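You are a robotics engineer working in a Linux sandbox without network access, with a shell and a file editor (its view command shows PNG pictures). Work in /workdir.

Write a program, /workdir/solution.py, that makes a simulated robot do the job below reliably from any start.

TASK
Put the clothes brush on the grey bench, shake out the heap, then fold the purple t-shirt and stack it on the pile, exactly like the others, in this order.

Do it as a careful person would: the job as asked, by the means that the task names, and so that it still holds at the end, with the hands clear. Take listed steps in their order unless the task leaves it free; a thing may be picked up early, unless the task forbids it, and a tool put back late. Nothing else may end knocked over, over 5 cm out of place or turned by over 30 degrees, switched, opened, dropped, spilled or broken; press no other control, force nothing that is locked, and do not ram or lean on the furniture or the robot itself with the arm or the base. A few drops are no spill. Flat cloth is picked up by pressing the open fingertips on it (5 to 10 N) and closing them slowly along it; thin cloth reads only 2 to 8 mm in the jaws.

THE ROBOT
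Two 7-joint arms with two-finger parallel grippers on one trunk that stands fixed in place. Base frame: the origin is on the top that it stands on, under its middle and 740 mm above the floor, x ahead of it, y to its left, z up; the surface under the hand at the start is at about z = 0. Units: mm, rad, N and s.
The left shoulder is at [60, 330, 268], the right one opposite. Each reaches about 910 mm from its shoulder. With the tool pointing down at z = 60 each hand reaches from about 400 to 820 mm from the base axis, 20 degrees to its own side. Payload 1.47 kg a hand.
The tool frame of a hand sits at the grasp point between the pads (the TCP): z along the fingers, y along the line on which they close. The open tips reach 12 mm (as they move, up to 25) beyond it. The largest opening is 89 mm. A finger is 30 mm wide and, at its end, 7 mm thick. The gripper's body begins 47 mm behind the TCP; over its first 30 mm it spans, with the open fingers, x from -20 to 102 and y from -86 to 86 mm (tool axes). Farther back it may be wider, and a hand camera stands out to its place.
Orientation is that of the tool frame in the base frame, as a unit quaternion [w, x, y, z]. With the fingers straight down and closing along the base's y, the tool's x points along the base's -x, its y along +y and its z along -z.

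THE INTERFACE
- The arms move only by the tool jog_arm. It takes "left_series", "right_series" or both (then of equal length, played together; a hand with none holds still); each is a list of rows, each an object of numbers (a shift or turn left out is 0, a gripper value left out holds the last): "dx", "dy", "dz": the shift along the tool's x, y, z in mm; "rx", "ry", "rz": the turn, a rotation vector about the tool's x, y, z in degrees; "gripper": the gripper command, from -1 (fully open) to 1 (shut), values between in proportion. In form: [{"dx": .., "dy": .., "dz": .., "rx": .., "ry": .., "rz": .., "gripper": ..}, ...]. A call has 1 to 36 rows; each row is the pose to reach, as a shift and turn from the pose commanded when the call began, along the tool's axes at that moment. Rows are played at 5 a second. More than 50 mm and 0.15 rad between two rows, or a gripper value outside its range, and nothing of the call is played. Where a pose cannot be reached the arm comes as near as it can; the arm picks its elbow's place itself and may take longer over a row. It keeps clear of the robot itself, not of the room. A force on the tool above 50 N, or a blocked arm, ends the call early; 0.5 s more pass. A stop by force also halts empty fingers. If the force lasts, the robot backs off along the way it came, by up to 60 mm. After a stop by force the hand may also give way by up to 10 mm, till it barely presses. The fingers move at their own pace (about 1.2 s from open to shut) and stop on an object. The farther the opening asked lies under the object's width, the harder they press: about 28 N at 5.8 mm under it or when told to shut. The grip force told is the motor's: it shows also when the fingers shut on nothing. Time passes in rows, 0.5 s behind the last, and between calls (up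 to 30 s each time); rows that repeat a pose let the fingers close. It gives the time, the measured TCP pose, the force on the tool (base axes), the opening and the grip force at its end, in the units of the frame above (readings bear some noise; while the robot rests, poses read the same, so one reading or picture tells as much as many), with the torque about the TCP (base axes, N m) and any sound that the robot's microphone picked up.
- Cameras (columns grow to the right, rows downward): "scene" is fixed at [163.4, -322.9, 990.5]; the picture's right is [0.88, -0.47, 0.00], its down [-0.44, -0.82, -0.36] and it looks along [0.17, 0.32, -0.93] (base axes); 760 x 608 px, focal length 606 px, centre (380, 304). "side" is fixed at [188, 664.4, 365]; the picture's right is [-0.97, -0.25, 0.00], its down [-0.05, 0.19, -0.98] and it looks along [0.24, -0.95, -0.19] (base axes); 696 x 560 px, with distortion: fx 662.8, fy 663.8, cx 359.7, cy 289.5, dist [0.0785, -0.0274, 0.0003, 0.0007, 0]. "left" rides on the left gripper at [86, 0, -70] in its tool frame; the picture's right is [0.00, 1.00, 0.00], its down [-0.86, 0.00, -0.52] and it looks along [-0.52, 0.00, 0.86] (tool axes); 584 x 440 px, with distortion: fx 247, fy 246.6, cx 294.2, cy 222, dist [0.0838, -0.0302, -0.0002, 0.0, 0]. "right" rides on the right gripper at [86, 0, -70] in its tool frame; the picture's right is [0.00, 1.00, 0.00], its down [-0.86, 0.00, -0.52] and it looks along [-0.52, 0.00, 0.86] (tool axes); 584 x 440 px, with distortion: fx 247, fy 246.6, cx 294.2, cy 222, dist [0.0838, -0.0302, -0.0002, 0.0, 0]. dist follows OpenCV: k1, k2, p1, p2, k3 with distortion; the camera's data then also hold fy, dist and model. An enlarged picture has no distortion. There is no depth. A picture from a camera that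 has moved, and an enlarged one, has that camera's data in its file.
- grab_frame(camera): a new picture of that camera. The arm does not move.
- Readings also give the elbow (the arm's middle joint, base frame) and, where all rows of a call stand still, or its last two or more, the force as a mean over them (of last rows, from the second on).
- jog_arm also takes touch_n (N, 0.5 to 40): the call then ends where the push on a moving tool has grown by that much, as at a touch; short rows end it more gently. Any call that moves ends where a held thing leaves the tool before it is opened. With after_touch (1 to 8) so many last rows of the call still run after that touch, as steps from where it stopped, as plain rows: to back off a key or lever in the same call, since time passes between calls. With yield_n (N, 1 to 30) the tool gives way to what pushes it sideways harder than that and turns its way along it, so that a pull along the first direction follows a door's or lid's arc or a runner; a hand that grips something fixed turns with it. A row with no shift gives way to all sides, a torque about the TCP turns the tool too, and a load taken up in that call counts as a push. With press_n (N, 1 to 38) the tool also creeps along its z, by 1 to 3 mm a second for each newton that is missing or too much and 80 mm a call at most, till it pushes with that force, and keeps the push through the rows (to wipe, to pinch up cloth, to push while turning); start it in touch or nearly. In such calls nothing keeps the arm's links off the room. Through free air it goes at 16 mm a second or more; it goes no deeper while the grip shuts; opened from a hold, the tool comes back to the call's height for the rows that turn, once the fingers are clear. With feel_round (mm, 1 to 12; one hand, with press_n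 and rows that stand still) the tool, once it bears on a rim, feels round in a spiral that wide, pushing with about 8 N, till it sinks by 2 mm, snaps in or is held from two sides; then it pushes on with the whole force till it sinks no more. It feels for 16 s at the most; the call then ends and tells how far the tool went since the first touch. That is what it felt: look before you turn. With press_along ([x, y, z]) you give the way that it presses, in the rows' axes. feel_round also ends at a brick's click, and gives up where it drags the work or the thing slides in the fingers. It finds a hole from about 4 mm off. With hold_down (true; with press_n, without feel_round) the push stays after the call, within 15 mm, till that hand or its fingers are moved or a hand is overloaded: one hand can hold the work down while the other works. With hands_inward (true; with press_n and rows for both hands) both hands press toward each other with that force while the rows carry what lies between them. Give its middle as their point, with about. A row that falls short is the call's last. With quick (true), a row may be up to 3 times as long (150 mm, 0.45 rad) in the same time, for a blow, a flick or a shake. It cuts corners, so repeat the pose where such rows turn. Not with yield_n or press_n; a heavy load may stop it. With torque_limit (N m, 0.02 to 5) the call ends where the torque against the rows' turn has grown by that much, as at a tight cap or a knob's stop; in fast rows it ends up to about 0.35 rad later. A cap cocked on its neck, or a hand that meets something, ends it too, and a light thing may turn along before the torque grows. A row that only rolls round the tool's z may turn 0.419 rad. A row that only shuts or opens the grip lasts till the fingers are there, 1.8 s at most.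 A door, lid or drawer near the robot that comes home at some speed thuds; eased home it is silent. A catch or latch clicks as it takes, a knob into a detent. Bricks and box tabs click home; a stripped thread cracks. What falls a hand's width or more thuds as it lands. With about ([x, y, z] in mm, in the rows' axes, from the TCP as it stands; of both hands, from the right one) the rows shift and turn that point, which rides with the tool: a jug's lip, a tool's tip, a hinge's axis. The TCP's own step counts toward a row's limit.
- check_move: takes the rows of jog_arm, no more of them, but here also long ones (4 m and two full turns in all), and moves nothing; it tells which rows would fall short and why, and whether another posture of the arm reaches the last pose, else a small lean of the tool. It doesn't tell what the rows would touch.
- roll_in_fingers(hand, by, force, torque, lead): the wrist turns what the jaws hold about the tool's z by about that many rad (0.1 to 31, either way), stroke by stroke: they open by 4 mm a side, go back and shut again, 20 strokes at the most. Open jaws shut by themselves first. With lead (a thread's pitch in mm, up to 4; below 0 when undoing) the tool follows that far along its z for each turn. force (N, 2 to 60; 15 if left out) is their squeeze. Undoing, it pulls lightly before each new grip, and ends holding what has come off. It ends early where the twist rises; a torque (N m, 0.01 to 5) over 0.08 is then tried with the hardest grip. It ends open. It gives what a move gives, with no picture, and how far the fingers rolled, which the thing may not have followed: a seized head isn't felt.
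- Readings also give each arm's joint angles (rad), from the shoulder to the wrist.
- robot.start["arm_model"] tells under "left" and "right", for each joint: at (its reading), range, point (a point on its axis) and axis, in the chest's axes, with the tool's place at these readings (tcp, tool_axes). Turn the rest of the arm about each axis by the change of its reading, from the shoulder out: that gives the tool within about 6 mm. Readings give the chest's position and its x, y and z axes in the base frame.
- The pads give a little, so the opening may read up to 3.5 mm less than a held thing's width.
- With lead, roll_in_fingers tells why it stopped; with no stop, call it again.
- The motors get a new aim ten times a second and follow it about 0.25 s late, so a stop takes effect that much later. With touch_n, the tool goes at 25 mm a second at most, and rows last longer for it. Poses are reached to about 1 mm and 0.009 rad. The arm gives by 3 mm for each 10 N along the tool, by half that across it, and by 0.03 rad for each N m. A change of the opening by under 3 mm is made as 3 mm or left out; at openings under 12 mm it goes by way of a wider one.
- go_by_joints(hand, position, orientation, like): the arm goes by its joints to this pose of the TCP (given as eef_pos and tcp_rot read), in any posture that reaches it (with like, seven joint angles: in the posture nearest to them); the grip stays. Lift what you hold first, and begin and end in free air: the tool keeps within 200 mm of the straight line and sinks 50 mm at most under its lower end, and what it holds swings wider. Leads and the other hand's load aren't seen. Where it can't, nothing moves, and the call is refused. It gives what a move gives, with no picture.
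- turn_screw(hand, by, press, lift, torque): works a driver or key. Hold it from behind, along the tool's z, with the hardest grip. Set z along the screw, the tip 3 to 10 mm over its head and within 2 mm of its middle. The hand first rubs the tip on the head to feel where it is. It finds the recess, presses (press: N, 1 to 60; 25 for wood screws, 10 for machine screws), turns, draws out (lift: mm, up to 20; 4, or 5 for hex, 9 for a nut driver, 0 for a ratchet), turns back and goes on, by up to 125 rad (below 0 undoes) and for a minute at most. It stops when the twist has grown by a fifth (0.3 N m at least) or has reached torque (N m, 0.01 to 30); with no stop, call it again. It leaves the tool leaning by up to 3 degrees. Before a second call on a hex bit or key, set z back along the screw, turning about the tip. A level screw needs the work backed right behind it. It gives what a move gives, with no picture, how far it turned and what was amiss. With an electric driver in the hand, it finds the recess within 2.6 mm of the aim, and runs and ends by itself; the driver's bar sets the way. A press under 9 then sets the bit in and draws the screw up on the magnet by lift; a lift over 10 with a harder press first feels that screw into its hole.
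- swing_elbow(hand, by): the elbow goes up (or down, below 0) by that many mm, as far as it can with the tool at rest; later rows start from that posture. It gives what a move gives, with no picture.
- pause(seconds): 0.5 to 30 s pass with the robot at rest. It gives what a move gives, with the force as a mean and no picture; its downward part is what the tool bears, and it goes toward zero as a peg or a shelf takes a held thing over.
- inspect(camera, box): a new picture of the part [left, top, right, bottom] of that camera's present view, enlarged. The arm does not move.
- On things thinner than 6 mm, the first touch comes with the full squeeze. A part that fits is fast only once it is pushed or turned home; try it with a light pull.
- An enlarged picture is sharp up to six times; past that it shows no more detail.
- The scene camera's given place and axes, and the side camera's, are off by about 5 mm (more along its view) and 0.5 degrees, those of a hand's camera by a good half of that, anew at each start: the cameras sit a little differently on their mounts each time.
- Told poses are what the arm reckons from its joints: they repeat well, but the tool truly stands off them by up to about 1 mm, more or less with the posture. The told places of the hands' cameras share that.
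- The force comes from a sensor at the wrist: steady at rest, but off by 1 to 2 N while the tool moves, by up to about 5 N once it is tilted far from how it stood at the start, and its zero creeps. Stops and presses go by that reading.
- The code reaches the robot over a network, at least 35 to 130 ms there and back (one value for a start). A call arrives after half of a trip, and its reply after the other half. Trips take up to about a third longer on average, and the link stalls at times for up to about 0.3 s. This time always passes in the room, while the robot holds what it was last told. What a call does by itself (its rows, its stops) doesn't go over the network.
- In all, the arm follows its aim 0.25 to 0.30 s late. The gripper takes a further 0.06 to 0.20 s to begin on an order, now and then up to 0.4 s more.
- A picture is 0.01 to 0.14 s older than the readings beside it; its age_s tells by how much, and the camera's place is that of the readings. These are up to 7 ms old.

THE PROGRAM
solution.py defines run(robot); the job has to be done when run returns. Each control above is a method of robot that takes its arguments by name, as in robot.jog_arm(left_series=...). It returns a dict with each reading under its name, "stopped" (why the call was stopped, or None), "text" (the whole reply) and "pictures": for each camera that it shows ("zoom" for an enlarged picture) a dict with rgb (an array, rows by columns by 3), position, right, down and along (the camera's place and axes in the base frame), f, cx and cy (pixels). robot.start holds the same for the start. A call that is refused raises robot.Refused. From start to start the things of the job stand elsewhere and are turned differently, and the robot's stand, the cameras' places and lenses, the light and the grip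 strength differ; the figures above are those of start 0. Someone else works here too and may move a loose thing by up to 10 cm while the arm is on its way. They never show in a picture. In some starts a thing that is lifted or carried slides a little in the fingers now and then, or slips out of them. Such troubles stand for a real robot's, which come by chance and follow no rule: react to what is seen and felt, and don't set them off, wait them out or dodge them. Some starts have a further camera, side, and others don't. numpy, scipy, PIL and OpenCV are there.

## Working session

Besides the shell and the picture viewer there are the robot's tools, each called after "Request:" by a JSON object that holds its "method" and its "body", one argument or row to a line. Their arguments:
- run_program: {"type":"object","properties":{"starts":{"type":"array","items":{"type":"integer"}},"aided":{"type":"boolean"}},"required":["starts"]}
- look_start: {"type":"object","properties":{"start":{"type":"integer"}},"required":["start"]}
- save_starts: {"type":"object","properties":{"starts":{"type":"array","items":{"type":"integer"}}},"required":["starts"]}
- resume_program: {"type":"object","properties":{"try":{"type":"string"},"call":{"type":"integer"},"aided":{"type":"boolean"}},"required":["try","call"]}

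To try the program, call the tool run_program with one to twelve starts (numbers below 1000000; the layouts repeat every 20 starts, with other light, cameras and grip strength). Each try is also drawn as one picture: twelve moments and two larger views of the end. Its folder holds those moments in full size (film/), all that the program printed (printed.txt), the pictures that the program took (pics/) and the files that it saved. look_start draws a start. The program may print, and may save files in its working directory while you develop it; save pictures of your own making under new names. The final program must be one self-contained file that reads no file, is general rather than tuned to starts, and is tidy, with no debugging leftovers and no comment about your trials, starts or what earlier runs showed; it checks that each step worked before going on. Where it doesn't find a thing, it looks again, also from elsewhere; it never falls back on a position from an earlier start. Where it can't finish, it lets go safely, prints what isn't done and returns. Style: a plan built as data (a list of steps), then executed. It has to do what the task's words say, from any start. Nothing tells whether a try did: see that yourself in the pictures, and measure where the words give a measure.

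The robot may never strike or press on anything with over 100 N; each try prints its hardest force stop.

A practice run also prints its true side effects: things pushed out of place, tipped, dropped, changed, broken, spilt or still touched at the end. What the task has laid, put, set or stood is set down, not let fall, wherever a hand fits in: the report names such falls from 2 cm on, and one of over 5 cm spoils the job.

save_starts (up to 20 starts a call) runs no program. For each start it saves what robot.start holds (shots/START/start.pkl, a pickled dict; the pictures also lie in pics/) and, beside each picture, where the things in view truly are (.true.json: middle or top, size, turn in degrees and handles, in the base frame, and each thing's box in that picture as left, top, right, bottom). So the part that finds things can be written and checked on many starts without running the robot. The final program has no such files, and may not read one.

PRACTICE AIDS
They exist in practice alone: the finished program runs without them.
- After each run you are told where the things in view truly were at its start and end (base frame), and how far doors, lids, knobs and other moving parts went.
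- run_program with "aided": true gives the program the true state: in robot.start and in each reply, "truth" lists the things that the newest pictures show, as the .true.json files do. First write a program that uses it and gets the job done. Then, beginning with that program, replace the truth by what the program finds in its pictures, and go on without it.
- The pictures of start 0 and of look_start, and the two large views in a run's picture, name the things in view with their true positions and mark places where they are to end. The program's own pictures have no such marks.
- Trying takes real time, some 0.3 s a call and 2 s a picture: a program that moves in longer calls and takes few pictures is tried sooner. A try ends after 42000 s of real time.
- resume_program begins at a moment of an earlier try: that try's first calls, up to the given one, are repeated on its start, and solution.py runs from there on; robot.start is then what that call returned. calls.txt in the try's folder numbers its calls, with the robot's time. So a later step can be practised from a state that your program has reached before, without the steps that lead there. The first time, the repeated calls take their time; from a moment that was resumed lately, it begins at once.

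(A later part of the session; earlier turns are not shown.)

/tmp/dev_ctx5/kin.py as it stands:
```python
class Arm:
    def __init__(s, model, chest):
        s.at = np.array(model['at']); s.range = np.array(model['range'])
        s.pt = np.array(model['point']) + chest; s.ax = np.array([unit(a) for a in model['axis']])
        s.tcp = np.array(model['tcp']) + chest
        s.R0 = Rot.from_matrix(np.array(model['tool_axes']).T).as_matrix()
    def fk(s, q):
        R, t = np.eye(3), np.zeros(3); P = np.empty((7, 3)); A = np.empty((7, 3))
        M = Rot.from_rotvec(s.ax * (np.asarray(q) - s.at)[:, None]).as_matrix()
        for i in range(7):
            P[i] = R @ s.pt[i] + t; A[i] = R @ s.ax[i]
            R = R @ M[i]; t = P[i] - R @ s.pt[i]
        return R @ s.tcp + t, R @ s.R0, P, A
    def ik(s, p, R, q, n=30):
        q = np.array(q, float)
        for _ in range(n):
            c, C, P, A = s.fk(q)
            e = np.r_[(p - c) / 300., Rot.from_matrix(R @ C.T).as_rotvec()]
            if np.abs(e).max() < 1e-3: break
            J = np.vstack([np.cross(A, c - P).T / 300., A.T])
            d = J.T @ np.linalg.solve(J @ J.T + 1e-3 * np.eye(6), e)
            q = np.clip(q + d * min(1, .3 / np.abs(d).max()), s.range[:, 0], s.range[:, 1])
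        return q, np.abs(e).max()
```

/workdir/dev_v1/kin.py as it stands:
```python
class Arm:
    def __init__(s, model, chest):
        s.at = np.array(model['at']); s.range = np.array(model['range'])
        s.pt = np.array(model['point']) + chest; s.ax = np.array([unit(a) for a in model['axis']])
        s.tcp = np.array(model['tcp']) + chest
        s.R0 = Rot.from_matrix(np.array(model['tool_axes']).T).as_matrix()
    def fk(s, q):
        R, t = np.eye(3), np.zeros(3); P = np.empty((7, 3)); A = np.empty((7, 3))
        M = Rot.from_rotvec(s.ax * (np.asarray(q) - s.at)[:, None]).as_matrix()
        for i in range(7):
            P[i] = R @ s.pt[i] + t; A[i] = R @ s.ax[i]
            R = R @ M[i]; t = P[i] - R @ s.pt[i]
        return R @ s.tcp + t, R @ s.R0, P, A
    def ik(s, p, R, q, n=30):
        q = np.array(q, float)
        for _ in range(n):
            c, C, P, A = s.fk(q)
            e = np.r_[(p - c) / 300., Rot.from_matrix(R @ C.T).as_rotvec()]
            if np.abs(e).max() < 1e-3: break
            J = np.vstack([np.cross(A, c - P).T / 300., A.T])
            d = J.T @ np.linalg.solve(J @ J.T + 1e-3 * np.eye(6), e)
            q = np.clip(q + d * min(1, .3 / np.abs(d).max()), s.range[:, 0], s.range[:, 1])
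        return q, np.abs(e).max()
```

```bash
cd /workdir && awk '$1>=395 && $1<=466' runs/017_start65/log.txt | grep -v TRUE | cut -c1-420; head -3 runs/017_start65/log.txt | cut -c1-300
```

```text
 396.6   jog 23 {}  | l [294, 672, 128, 90, 0] gap 40.1 g0.1 F[0.3, 0.2, 0.1] e[78, 356, 564] q[-1.0, -0.1, 0.0, -0.0, 0.6] | r [449, 158, 126, 90, 0] gap 39.5 g0.0 F[-0.1, -0.2, -0.2] e[179, -157, 479] q[1.0, 0.6, -0.1, 0.1, -0.7]
 396.6 ===== check the folded sides real 86 min
 398.8   jog 7 {quick: True}  | l [407, 688, 340, 0, 22] gap 88.7 g0.0 F[0.2, -0.2, 0.1] e[43, 314, 565] q[-0.8, -0.3, -0.0, -0.0, -0.8] | r [386, 289, 338, 0, 22] gap 88.7 g0.0 F[0.3, -0.6, -0.5] e[126, -158, 502] q[1.3, 0.5, -0.3, 0.2, 1.0]
 401.6   jog 4 {quick: True}  | l [269, 764, 340, 0, 22] gap 88.7 g0.0 F[-0.3, -0.1, -0.2] e[29, 298, 562] q[-1.0, -0.3, -0.1, -0.1, -1.1] | r [265, 246, 340, 0, 22] gap 88.7 g0.0 F[0.0, -0.5, -0.1] e[82, -244, 552] q[1.5, 0.1, -0.3, 0.0, 1.2]
 401.6 SHOT 13 see_shirt
 401.6 > check_shape (Shirt, Box([364.6, 471.5], (688.4, 283.2), 91.8), (675, 284.0), (40, 24), 18) 
 401.6 ===== take the hem real 87 min
 405.0   jog 5 {quick: True}  | l [270, 591, 310, 51, 0] gap 88.7 g0.0 F[0.3, 0.0, -0.1] e[10, 254, 551] q[-1.0, -0.5, 0.1, 0.0, -0.0]
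 405.0 > find (pile, right, [387.1, -112.6], (340.0, 276.0), ((44.0, function))) 
 407.6   jog 5 {quick: True}  | r [324, -41, 341, 25, 16] gap 88.7 g0.1 F[0.2, -0.5, -0.3] e[55, -458, 537] q[1.4, -0.6, -0.4, -0.3, 0.6]
 409.9 UNWIND right (0.8, -0.5, 0.0, 2.2, 0.0, 1.2, 0.4)
 411.2   jog 2 {quick: True}  | r [345, -141, 340, 34, 16] gap 88.7 g0.1 F[-0.3, 0.0, -0.4] e[-49, -439, 523] q[0.7, -0.7, -0.1, -0.1, 0.1]
 411.2 < find (Box([387.6, -113.1], (345.0, 278.0), 21.0), 44.0)
 411.2 > within_sides (Box([364.6, 471.5], (688.4, 283.2), 91.8), -259.2, 30) 
 411.2 < within_sides {left: -109.7, right: 111.1}
 411.2 > scoop ({left: [484.0, 167.7]}, 91.8, 58.0, 7, 9) 
 412.7   jog 3 {quick: True}  | l [397, 322, 206, 22, 1] gap 58.3 g0.0 F[0.2, -0.1, 0.0] e[-11, 249, 545] q[-0.6, -0.5, 0.6, 0.2, 0.2]
 414.3 UNWIND left (0.1, -0.4, 0.0, 2.4, -0.1, 1.2, 0.5)
 415.7   jog 3 {quick: True}  | l [484, 139, 135, 2, 0] gap 58.3 g0.1 F[0.7, 0.2, -0.1] e[139, 298, 553] q[0.2, 0.1, 0.2, -0.1, 0.6]
 417.6   jog 2 {}  | l [484, 139, 58, 2, 0] gap 58.3 g0.1 F[0.3, 0.3, 0.0] e[175, 289, 539] q[0.3, 0.2, 0.2, -0.2, 0.6]
 420.3   jog 10 {touch_n: 12}  | l [485, 139, 9, 2, 0] gap 58.3 g0.1 F[-0.1, 0.3, 0.2] e[204, 280, 524] q[0.3, 0.4, 0.2, -0.3, 0.7]
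 422.2   jog 6 {press_n: 6}  | l [485, 137, 7, 2, 1] gap 59.3 g1.6 F[-1.5, -0.5, 5.4] e[205, 280, 523] q[0.3, 0.4, 0.2, -0.3, 0.7]
 425.0   jog 10 {touch_n: 22}  | l [484, 166, 9, 2, -1] gap 4.8 g5.9 F[0.8, -0.2, 3.3] e[202, 282, 525] q[0.3, 0.4, 0.2, -0.3, 0.7]
 425.0 SHOT 14 scoop
 426.6   jog 3 {}  | l [483, 165, 20, 2, 0] gap 4.0 g3.4 F[0.8, 0.4, 0.2] e[185, 319, 538] q[-0.1, 0.3, 0.4, 0.2, 0.1]
 426.6 > scoop ({right: [263.1, 165.6]}, 91.8, 58.0, 7, 9) 
 428.0   jog 4 {quick: True}  | r [265, 136, 135, 2, -1] gap 58.0 g0.1 F[0.2, -0.1, -0.4] e[110, -249, 550] q[0.9, 0.2, 0.3, 0.0, 1.1]
 430.1   jog 3 {}  | r [264, 138, 9, 2, 0] gap 58.0 g0.0 F[-0.1, -0.3, -0.1] e[147, -193, 518] q[0.9, 0.4, 0.2, -0.0, 1.1]
 432.1   jog 6 {press_n: 6}  | r [265, 140, 3, 2, 0] gap 58.7 g2.2 F[-1.3, -3.4, 6.5] e[148, -187, 514] q[1.0, 0.4, 0.2, -0.1, 1.2]
 434.8   jog 10 {touch_n: 22}  | r [263, 161, 6, 2, 0] gap 4.4 g8.2 F[0.1, -2.0, 4.0] e[152, -184, 511] q[0.9, 0.4, 0.2, -0.0, 1.1]
 434.8 SHOT 15 scoop
 436.4   jog 3 {}  | r [263, 160, 19, 2, 0] gap 4.0 g7.5 F[-0.1, 0.0, -0.6] e[148, -140, 480] q[1.1, 0.6, 0.1, -0.2, 1.3]
 436.4 ===== fold the hem over real 93 min
 440.8   jog 14 {} stopped in row 14 (right hand): the arm was blocked (forearm on something outside); the commanded pose is now the measured one | l [487, -307, 140, 2, 1] gap 4.0 g4.0 F[1.2, 0.2, -0.1] e[242, 141, 409] q[0.7, 0.9, 0.3, -0.0, 0.9] | r [268, -311, 139, 2, 0] gap 4.0 g7.3 F[0.0, 0.0, -0.5] e[-70, -444, 510] q[0.7, -0.8, -0.2, -0.5, 0.7]
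 440.8 !!!!! fold the hem over Trouble('the arm was stopped: stopped in row 14 (right hand): the arm was blocked (forearm on something outside); the commanded pose is now the measured one') 
 441.7   jog 1 {}  | l [488, -307, 130, 2, 0] gap 4.0 g4.0 F[0.9, 0.4, 0.3] e[243, 138, 403] q[0.7, 0.9, 0.3, -0.0, 0.9] | r [268, -311, 130, 3, 0] gap 4.0 g7.8 F[-0.1, 0.0, -0.4] e[-68, -442, 513] q[0.7, -0.8, -0.2, -0.5, 0.7]
 447.1   jog 23 {touch_n: 4}  | l [488, -307, 20, 2, 0] gap 4.0 g4.2 F[0.8, 0.3, 0.9] e[255, 125, 362] q[0.8, 1.1, 0.3, -0.0, 0.9] | r [269, -311, 20, 2, -6] gap 4.0 g7.6 F[-0.3, -0.2, 0.0] e[40, -359, 564] q[0.6, -0.3, -0.2, -0.6, 0.8]
 450.4   jog 11 {}  | l [487, -308, 220, 2, 2] gap 60.0 g0.0 F[0.9, 0.2, 0.5] e[232, 142, 422] q[0.8, 0.9, 0.3, -0.0, 1.0] | r [268, -311, 221, 2, -2] gap 60.0 g0.1 F[-0.1, -0.4, -0.4] e[-78, -451, 502] q[0.7, -0.8, -0.1, -0.4, 0.6]
 453.1   jog 9 {quick: True}  | l [340, 509, 299, 45, 0] gap 88.3 g0.0 F[0.3, 0.7, 0.2] e[-58, 347, 541] q[-0.0, -0.6, -0.4, -0.2, 0.4]
 454.5 UNWIND left (-0.6, -0.5, -0.0, 2.3, 0.0, 1.4, 0.2)
 455.6   jog 2 {quick: True}  | l [270, 591, 310, 51, 0] gap 88.3 g0.0 F[-0.2, 0.9, -0.4] e[-18, 276, 550] q[-0.7, -0.5, -0.2, -0.1, 0.1]
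 456.9   jog 2 {quick: True} stopped in row 2 (right hand): the arm was blocked; the commanded pose is now the measured one | r [275, -324, 233, 0, -2] gap 72.8 g0.1 F[-0.3, -0.4, -0.5] e[-86, -453, 497] q[0.6, -0.9, -0.2, -0.4, 0.6]
 458.0   jog 2 {quick: True}  | l [270, 590, 310, 51, 0] gap 88.3 g0.1 F[0.2, 0.4, -0.1] e[-17, 276, 550] q[-0.7, -0.5, -0.2, -0.1, 0.1]
 458.0 ===== shake out the heap real 99 min
 459.7   jog 2 {quick: True} stopped in row 2 (right hand): the arm was blocked (forearm on something outside); the commanded pose is now the measured one | l [270, 590, 310, 51, 0] gap 88.3 g0.0 F[0.3, 0.3, -0.3] e[-17, 276, 550] q[-0.7, -0.5, -0.2, -0.1, 0.1] | r [275, -322, 232, 0, -2] gap 88.7 g0.1 F[-0.3, 0.1, -0.4] e[-93, -439, 499] q[0.6, -0.9, -0.1, -0.4, 0.5]
 459.7 !!!!! shake out the heap Trouble('the arm was stopped: stopped in row 2 (right hand): the arm was blocked (forearm on something outside); the commanded pose is now the measured one') 
 460.8   jog 2 {quick: True}  | l [270, 590, 310, 51, 0] gap 88.3 g0.0 F[0.2, 0.4, -0.4] e[-17, 276, 550] q[-0.7, -0.5, -0.2, -0.1, 0.1]
 462.8   jog 2 {quick: True} stopped in row 2 (right hand): the arm was blocked; the commanded pose is now the measured one | r [275, -323, 231, 0, -2] gap 88.7 g0.1 F[0.0, -0.2, -0.5] e[-113, -438, 485] q[0.5, -0.9, -0.2, -0.3, 0.4]
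 463.8   jog 2 {quick: True}  | l [270, 590, 310, 51, 0] gap 88.3 g0.1 F[0.5, 0.3, 0.0] e[-17, 276, 550] q[-0.7, -0.5, -0.2, -0.1, 0.1]
 463.8 ===== shake out the heap real 99 min
 466.0   jog 7 {quick: True}  | l [407, 688, 341, 0, 22] gap 88.3 g0.0 F[0.0, -0.1, 0.1] e[28, 329, 564] q[-0.5, -0.3, -0.3, -0.1, -0.7] | r [387, 289, 341, 0, 22] gap 88.7 g0.0 F[0.2, -0.2, 0.2] e[161, -175, 501] q[0.9, 0.5, 0.2, -0.1, 1.1]
   0.0 ===== look over the bench real 0 min
   3.7 UNWIND left (-0.1, -0.7, -0.0, 2.4, -0.0, 1.1, -0.1)
   7.0 UNWIND right (0.0, -0.8, -0.0, 2.4, 0.0, 1.1, 0.0)
```

```bash
cd /workdir && awk '$1>=768 && $1<=800' runs/017_start64/log.txt | grep -v TRUE | cut -c1-460; awk '$1>=425 && $1<=441' runs/017_start71/log.txt | grep -v TRUE | cut -c1-400
```

```text
 768.4   jog 6 {press_n: 6}  | r [273, 147, 3, 3, 0] gap 58.4 g2.1 F[-1.4, -2.8, 6.5] e[151, -182, 510] q[1.0, 0.4, 0.2, -0.1, 1.1]
 771.1   jog 10 {touch_n: 22}  | r [272, 172, 7, 3, 1] gap 4.4 g27.4 F[1.3, -1.2, 4.7] e[154, -177, 505] q[1.0, 0.5, 0.2, -0.0, 1.1]
 771.1 SHOT 31 scoop
 772.4   jog 3 {}  | r [272, 171, 20, 3, 0] gap 4.0 g27.8 F[0.3, 0.0, -0.6] e[149, -132, 472] q[1.1, 0.6, 0.1, -0.2, 1.3]
 772.4 ===== fold the hem over real 168 min
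 776.8   jog 14 {} stopped in row 14 (right hand): the arm was blocked; the commanded pose is now the measured one | l [487, -316, 141, 0, 1] gap 6.0 g18.1 F[-0.9, 0.7, -0.4] e[235, 129, 400] q[0.8, 0.9, 0.2, 0.1, 0.9] | r [272, -320, 141, 1, -1] gap 4.0 g28.1 F[0.2, -0.2, -0.3] e[-69, -443, 511] q[0.7, -0.8, -0.2, -0.5, 0.7]
 776.8 !!!!! fold the hem over Trouble('the arm was stopped: stopped in row 14 (right hand): the arm was blocked; the commanded pose is now the measured one') 
 777.6   jog 1 {}  | l [488, -316, 131, 0, 0] gap 6.0 g18.8 F[-0.8, 1.0, -0.2] e[237, 124, 391] q[0.8, 1.0, 0.2, 0.1, 0.9] | r [272, -319, 130, 1, 0] gap 4.0 g27.6 F[0.0, -0.5, -0.4] e[-68, -441, 513] q[0.6, -0.8, -0.2, -0.5, 0.7]
 778.6 UNWIND right (0.4, -0.8, 0.0, 2.9, -0.4, 1.2, 0.6)
 783.4   jog 23 {touch_n: 4} stopped in row 21 (left hand): the force on the tool changed by as much as was asked; the commanded pose now lies on the row's line, as far along as the tool got | l [487, -317, 44, 0, 0] gap 6.0 g18.6 F[-0.5, 0.2, 1.8] e[245, 117, 362] q[0.8, 1.1, 0.2, 0.1, 0.8] | r [273, -319, 39, 1, -4] gap 4.0 g28.0 F[0.4, -0.2, -0.3] e[-1, -351, 559] q[0.3, -0.4, 0.0, -0.5, 0.7]
 786.2   jog 11 {}  | l [487, -317, 217, 0, 4] gap 60.0 g0.2 F[0.1, 0.4, -0.6] e[227, 136, 420] q[0.8, 0.9, 0.2, 0.1, 0.9] | r [273, -320, 220, 1, -2] gap 59.6 g0.1 F[0.3, 0.2, 0.0] e[-104, -403, 506] q[0.4, -0.8, 0.0, -0.3, 0.5]
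 788.7   jog 8 {quick: True}  | l [380, 411, 292, 40, 2] gap 88.8 g0.2 F[-0.9, 0.2, 0.2] e[-57, 372, 538] q[0.2, -0.6, -0.4, -0.1, 0.6]
 790.0 UNWIND left (-0.3, -0.5, 0.0, 2.3, 0.1, 1.4, 0.4)
 792.0   jog 3 {quick: True}  | l [272, 590, 309, 51, 0] gap 88.8 g0.0 F[-0.7, 0.3, 0.0] e[-35, 295, 548] q[-0.5, -0.5, -0.3, -0.1, 0.2]
 793.4   jog 3 {quick: True}  | r [293, -366, 278, -9, 0] gap 84.0 g0.0 F[0.2, -0.4, 0.2] e[-119, -399, 495] q[0.3, -0.9, -0.2, -0.3, 0.4]
 794.5 UNWIND right (-0.0, -0.8, 0.0, 2.5, -0.1, 1.5, 0.2)
 796.0   jog 2 {quick: True}  | r [300, -390, 309, -14, 0] gap 88.8 g0.0 F[0.2, -0.1, -0.3] e[-115, -327, 508] q[-0.1, -0.8, -0.1, -0.1, 0.1]
 797.0 UNWIND right (-0.2, -0.8, 0.0, 2.4, 0.0, 1.5, -0.0)
 798.8   jog 2 {quick: True}  | l [269, 591, 310, 51, 0] gap 88.8 g0.0 F[-0.5, 0.3, 0.0] e[-35, 294, 548] q[-0.5, -0.5, -0.3, -0.1, 0.1]
 798.8 ===== shake out the heap real 172 min
 799.8   jog 2 {quick: True}  | l [284, 602, 314, 45, 2] gap 88.8 g0.1 F[-0.5, 0.6, 0.0] e[-32, 301, 550] q[-0.5, -0.5, -0.3, -0.2, 0.1] | r [358, -307, 312, -13, 2] gap 88.8 g0.1 F[-0.1, -0.1, 0.1] e[-76, -296, 530] q[-0.2, -0.7, 0.2, 0.1, 0.2]
 425.9   jog 10 {touch_n: 22}  | r [274, 137, 8, 2, 1] gap 4.0 g22.8 F[-0.3, -0.6, 6.7] e[165, -204, 516] q[0.8, 0.4, 0.3, -0.1, 1.2]
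 425.9 SHOT 15 scoop
 427.5   jog 3 {}  | r [275, 135, 19, 2, 0] gap 3.6 g27.8 F[0.3, 0.1, -0.8] e[163, -158, 488] q[1.0, 0.6, 0.2, -0.3, 1.3]
 427.5 ===== fold the hem over real 90 min
 431.5   jog 13 {}  | l [495, -337, 147, 3, 6] gap 3.6 g27.9 F[0.1, -0.2, 0.1] e[245, 134, 395] q[0.7, 1.0, 0.4, -0.1, 1.0] | r [275, -339, 147, 2, 0] gap 3.6 g28.1 F[0.3, 0.3, -1.1] e[-95, -430, 502] q[0.5, -0.8, -0.1, -0.5, 0.6]
 434.7   jog 9 {}  | l [488, 16, 146, 3, 0] gap 3.6 g28.4 F[0.3, 0.2, -0.5] e[173, 271, 537] q[0.4, 0.3, 0.3, -0.1, 0.7] | r [268, 13, 147, 2, 0] gap 3.6 g28.0 F[0.3, -0.1, -0.7] e[59, -320, 566] q[0.9, -0.2, 0.1, 0.0, 1.0]
 434.7 > see_collar (91.0) 
 434.7 < see_collar [349.0, 303.6]
 434.7 SHOT 16 see_collar
 440.4   jog 16 {}  | l [461, 195, 130, 3, 0] gap 29.5 g0.1 F[0.4, 0.2, -0.4] e[95, 315, 563] q[0.1, -0.1, 0.2, 0.0, 0.4] | r [240, 193, 130, 2, 0] gap 29.9 g0.0 F[0.1, 0.2, -0.5] e[124, -194, 525] q[1.1, 0.4, 0.2, -0.1, 1.3]
 440.4 ===== check the folded shirt real 96 min
```

```bash
cd /workdir && ls shots | head -30; ls sim dev | head -120; cat sim/dry.sh; grep -n "elbow" sim/mock.py | head -20
```

```text
0
1
10
11
12
13
14
15
16
17
18
19
2
3
4
5
6
7
8
9
dev:
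_res.py
after.py
crop.py
dbg.py
dm.py
e1.py
e10.py
e11.py
e2.py
e3.py
e4.py
e5.py
e6.py
e7.py
e8.py
e9.py
ed.py
endgame.py
geo.py
hit.py
ikfit.py
kin.py
lib0.py
load.py
mk.sh
mkres.py
mont.py
p1.py
p2.py
p3.py
p4.py
pinches.py
replay.py
res.sh
rh.py
sidev.py
story.py
stub.py
x.py

sim:
cloth.py
dry.sh
film.py
film3.py
heap0_23.npy
heap10_23.npy
heap11_23.npy
heap12_23.npy
heap13_23.npy
heap14_23.npy
heap15_23.npy
heap16_23.npy
heap17_23.npy
heap18_23.npy
heap19_23.npy
heap1_23.npy
heap2_23.npy
heap3_23.npy
heap4_23.npy
heap5_23.npy
heap6_23.npy
heap7_23.npy
heap8_23.npy
heap9_23.npy
jit.py
lab.py
lg.sh
mock.py
par.sh
x1.py
x2.py
x3.py
x4.py
x5.py
x6.py
x7.py
x8.py
#!/bin/bash
cd /workdir; EXTRA=/workdir/dev/e7.py sim/par.sh "lim=200" "$@" | sed 's/ \[.* t \([0-9]*\) pics [0-9]* swings \([0-9]*\) [0-9]*s/ t\1 u\2/' | sed "s/'[^']*discard': ([^)]*),\? \?//g" | cut -c1-420; grep -h '!!!' $(for s in "$@"; do echo /tmp/mk/$s/log.txt; done) | cut -c1-200
56:                      h+'_joint angles':s.q[h].round(2).tolist(),h+'_elbow':s.arm[h].fk(s.q[h])[2][3]})
73:    def swing_elbow(s,hand,by):
```

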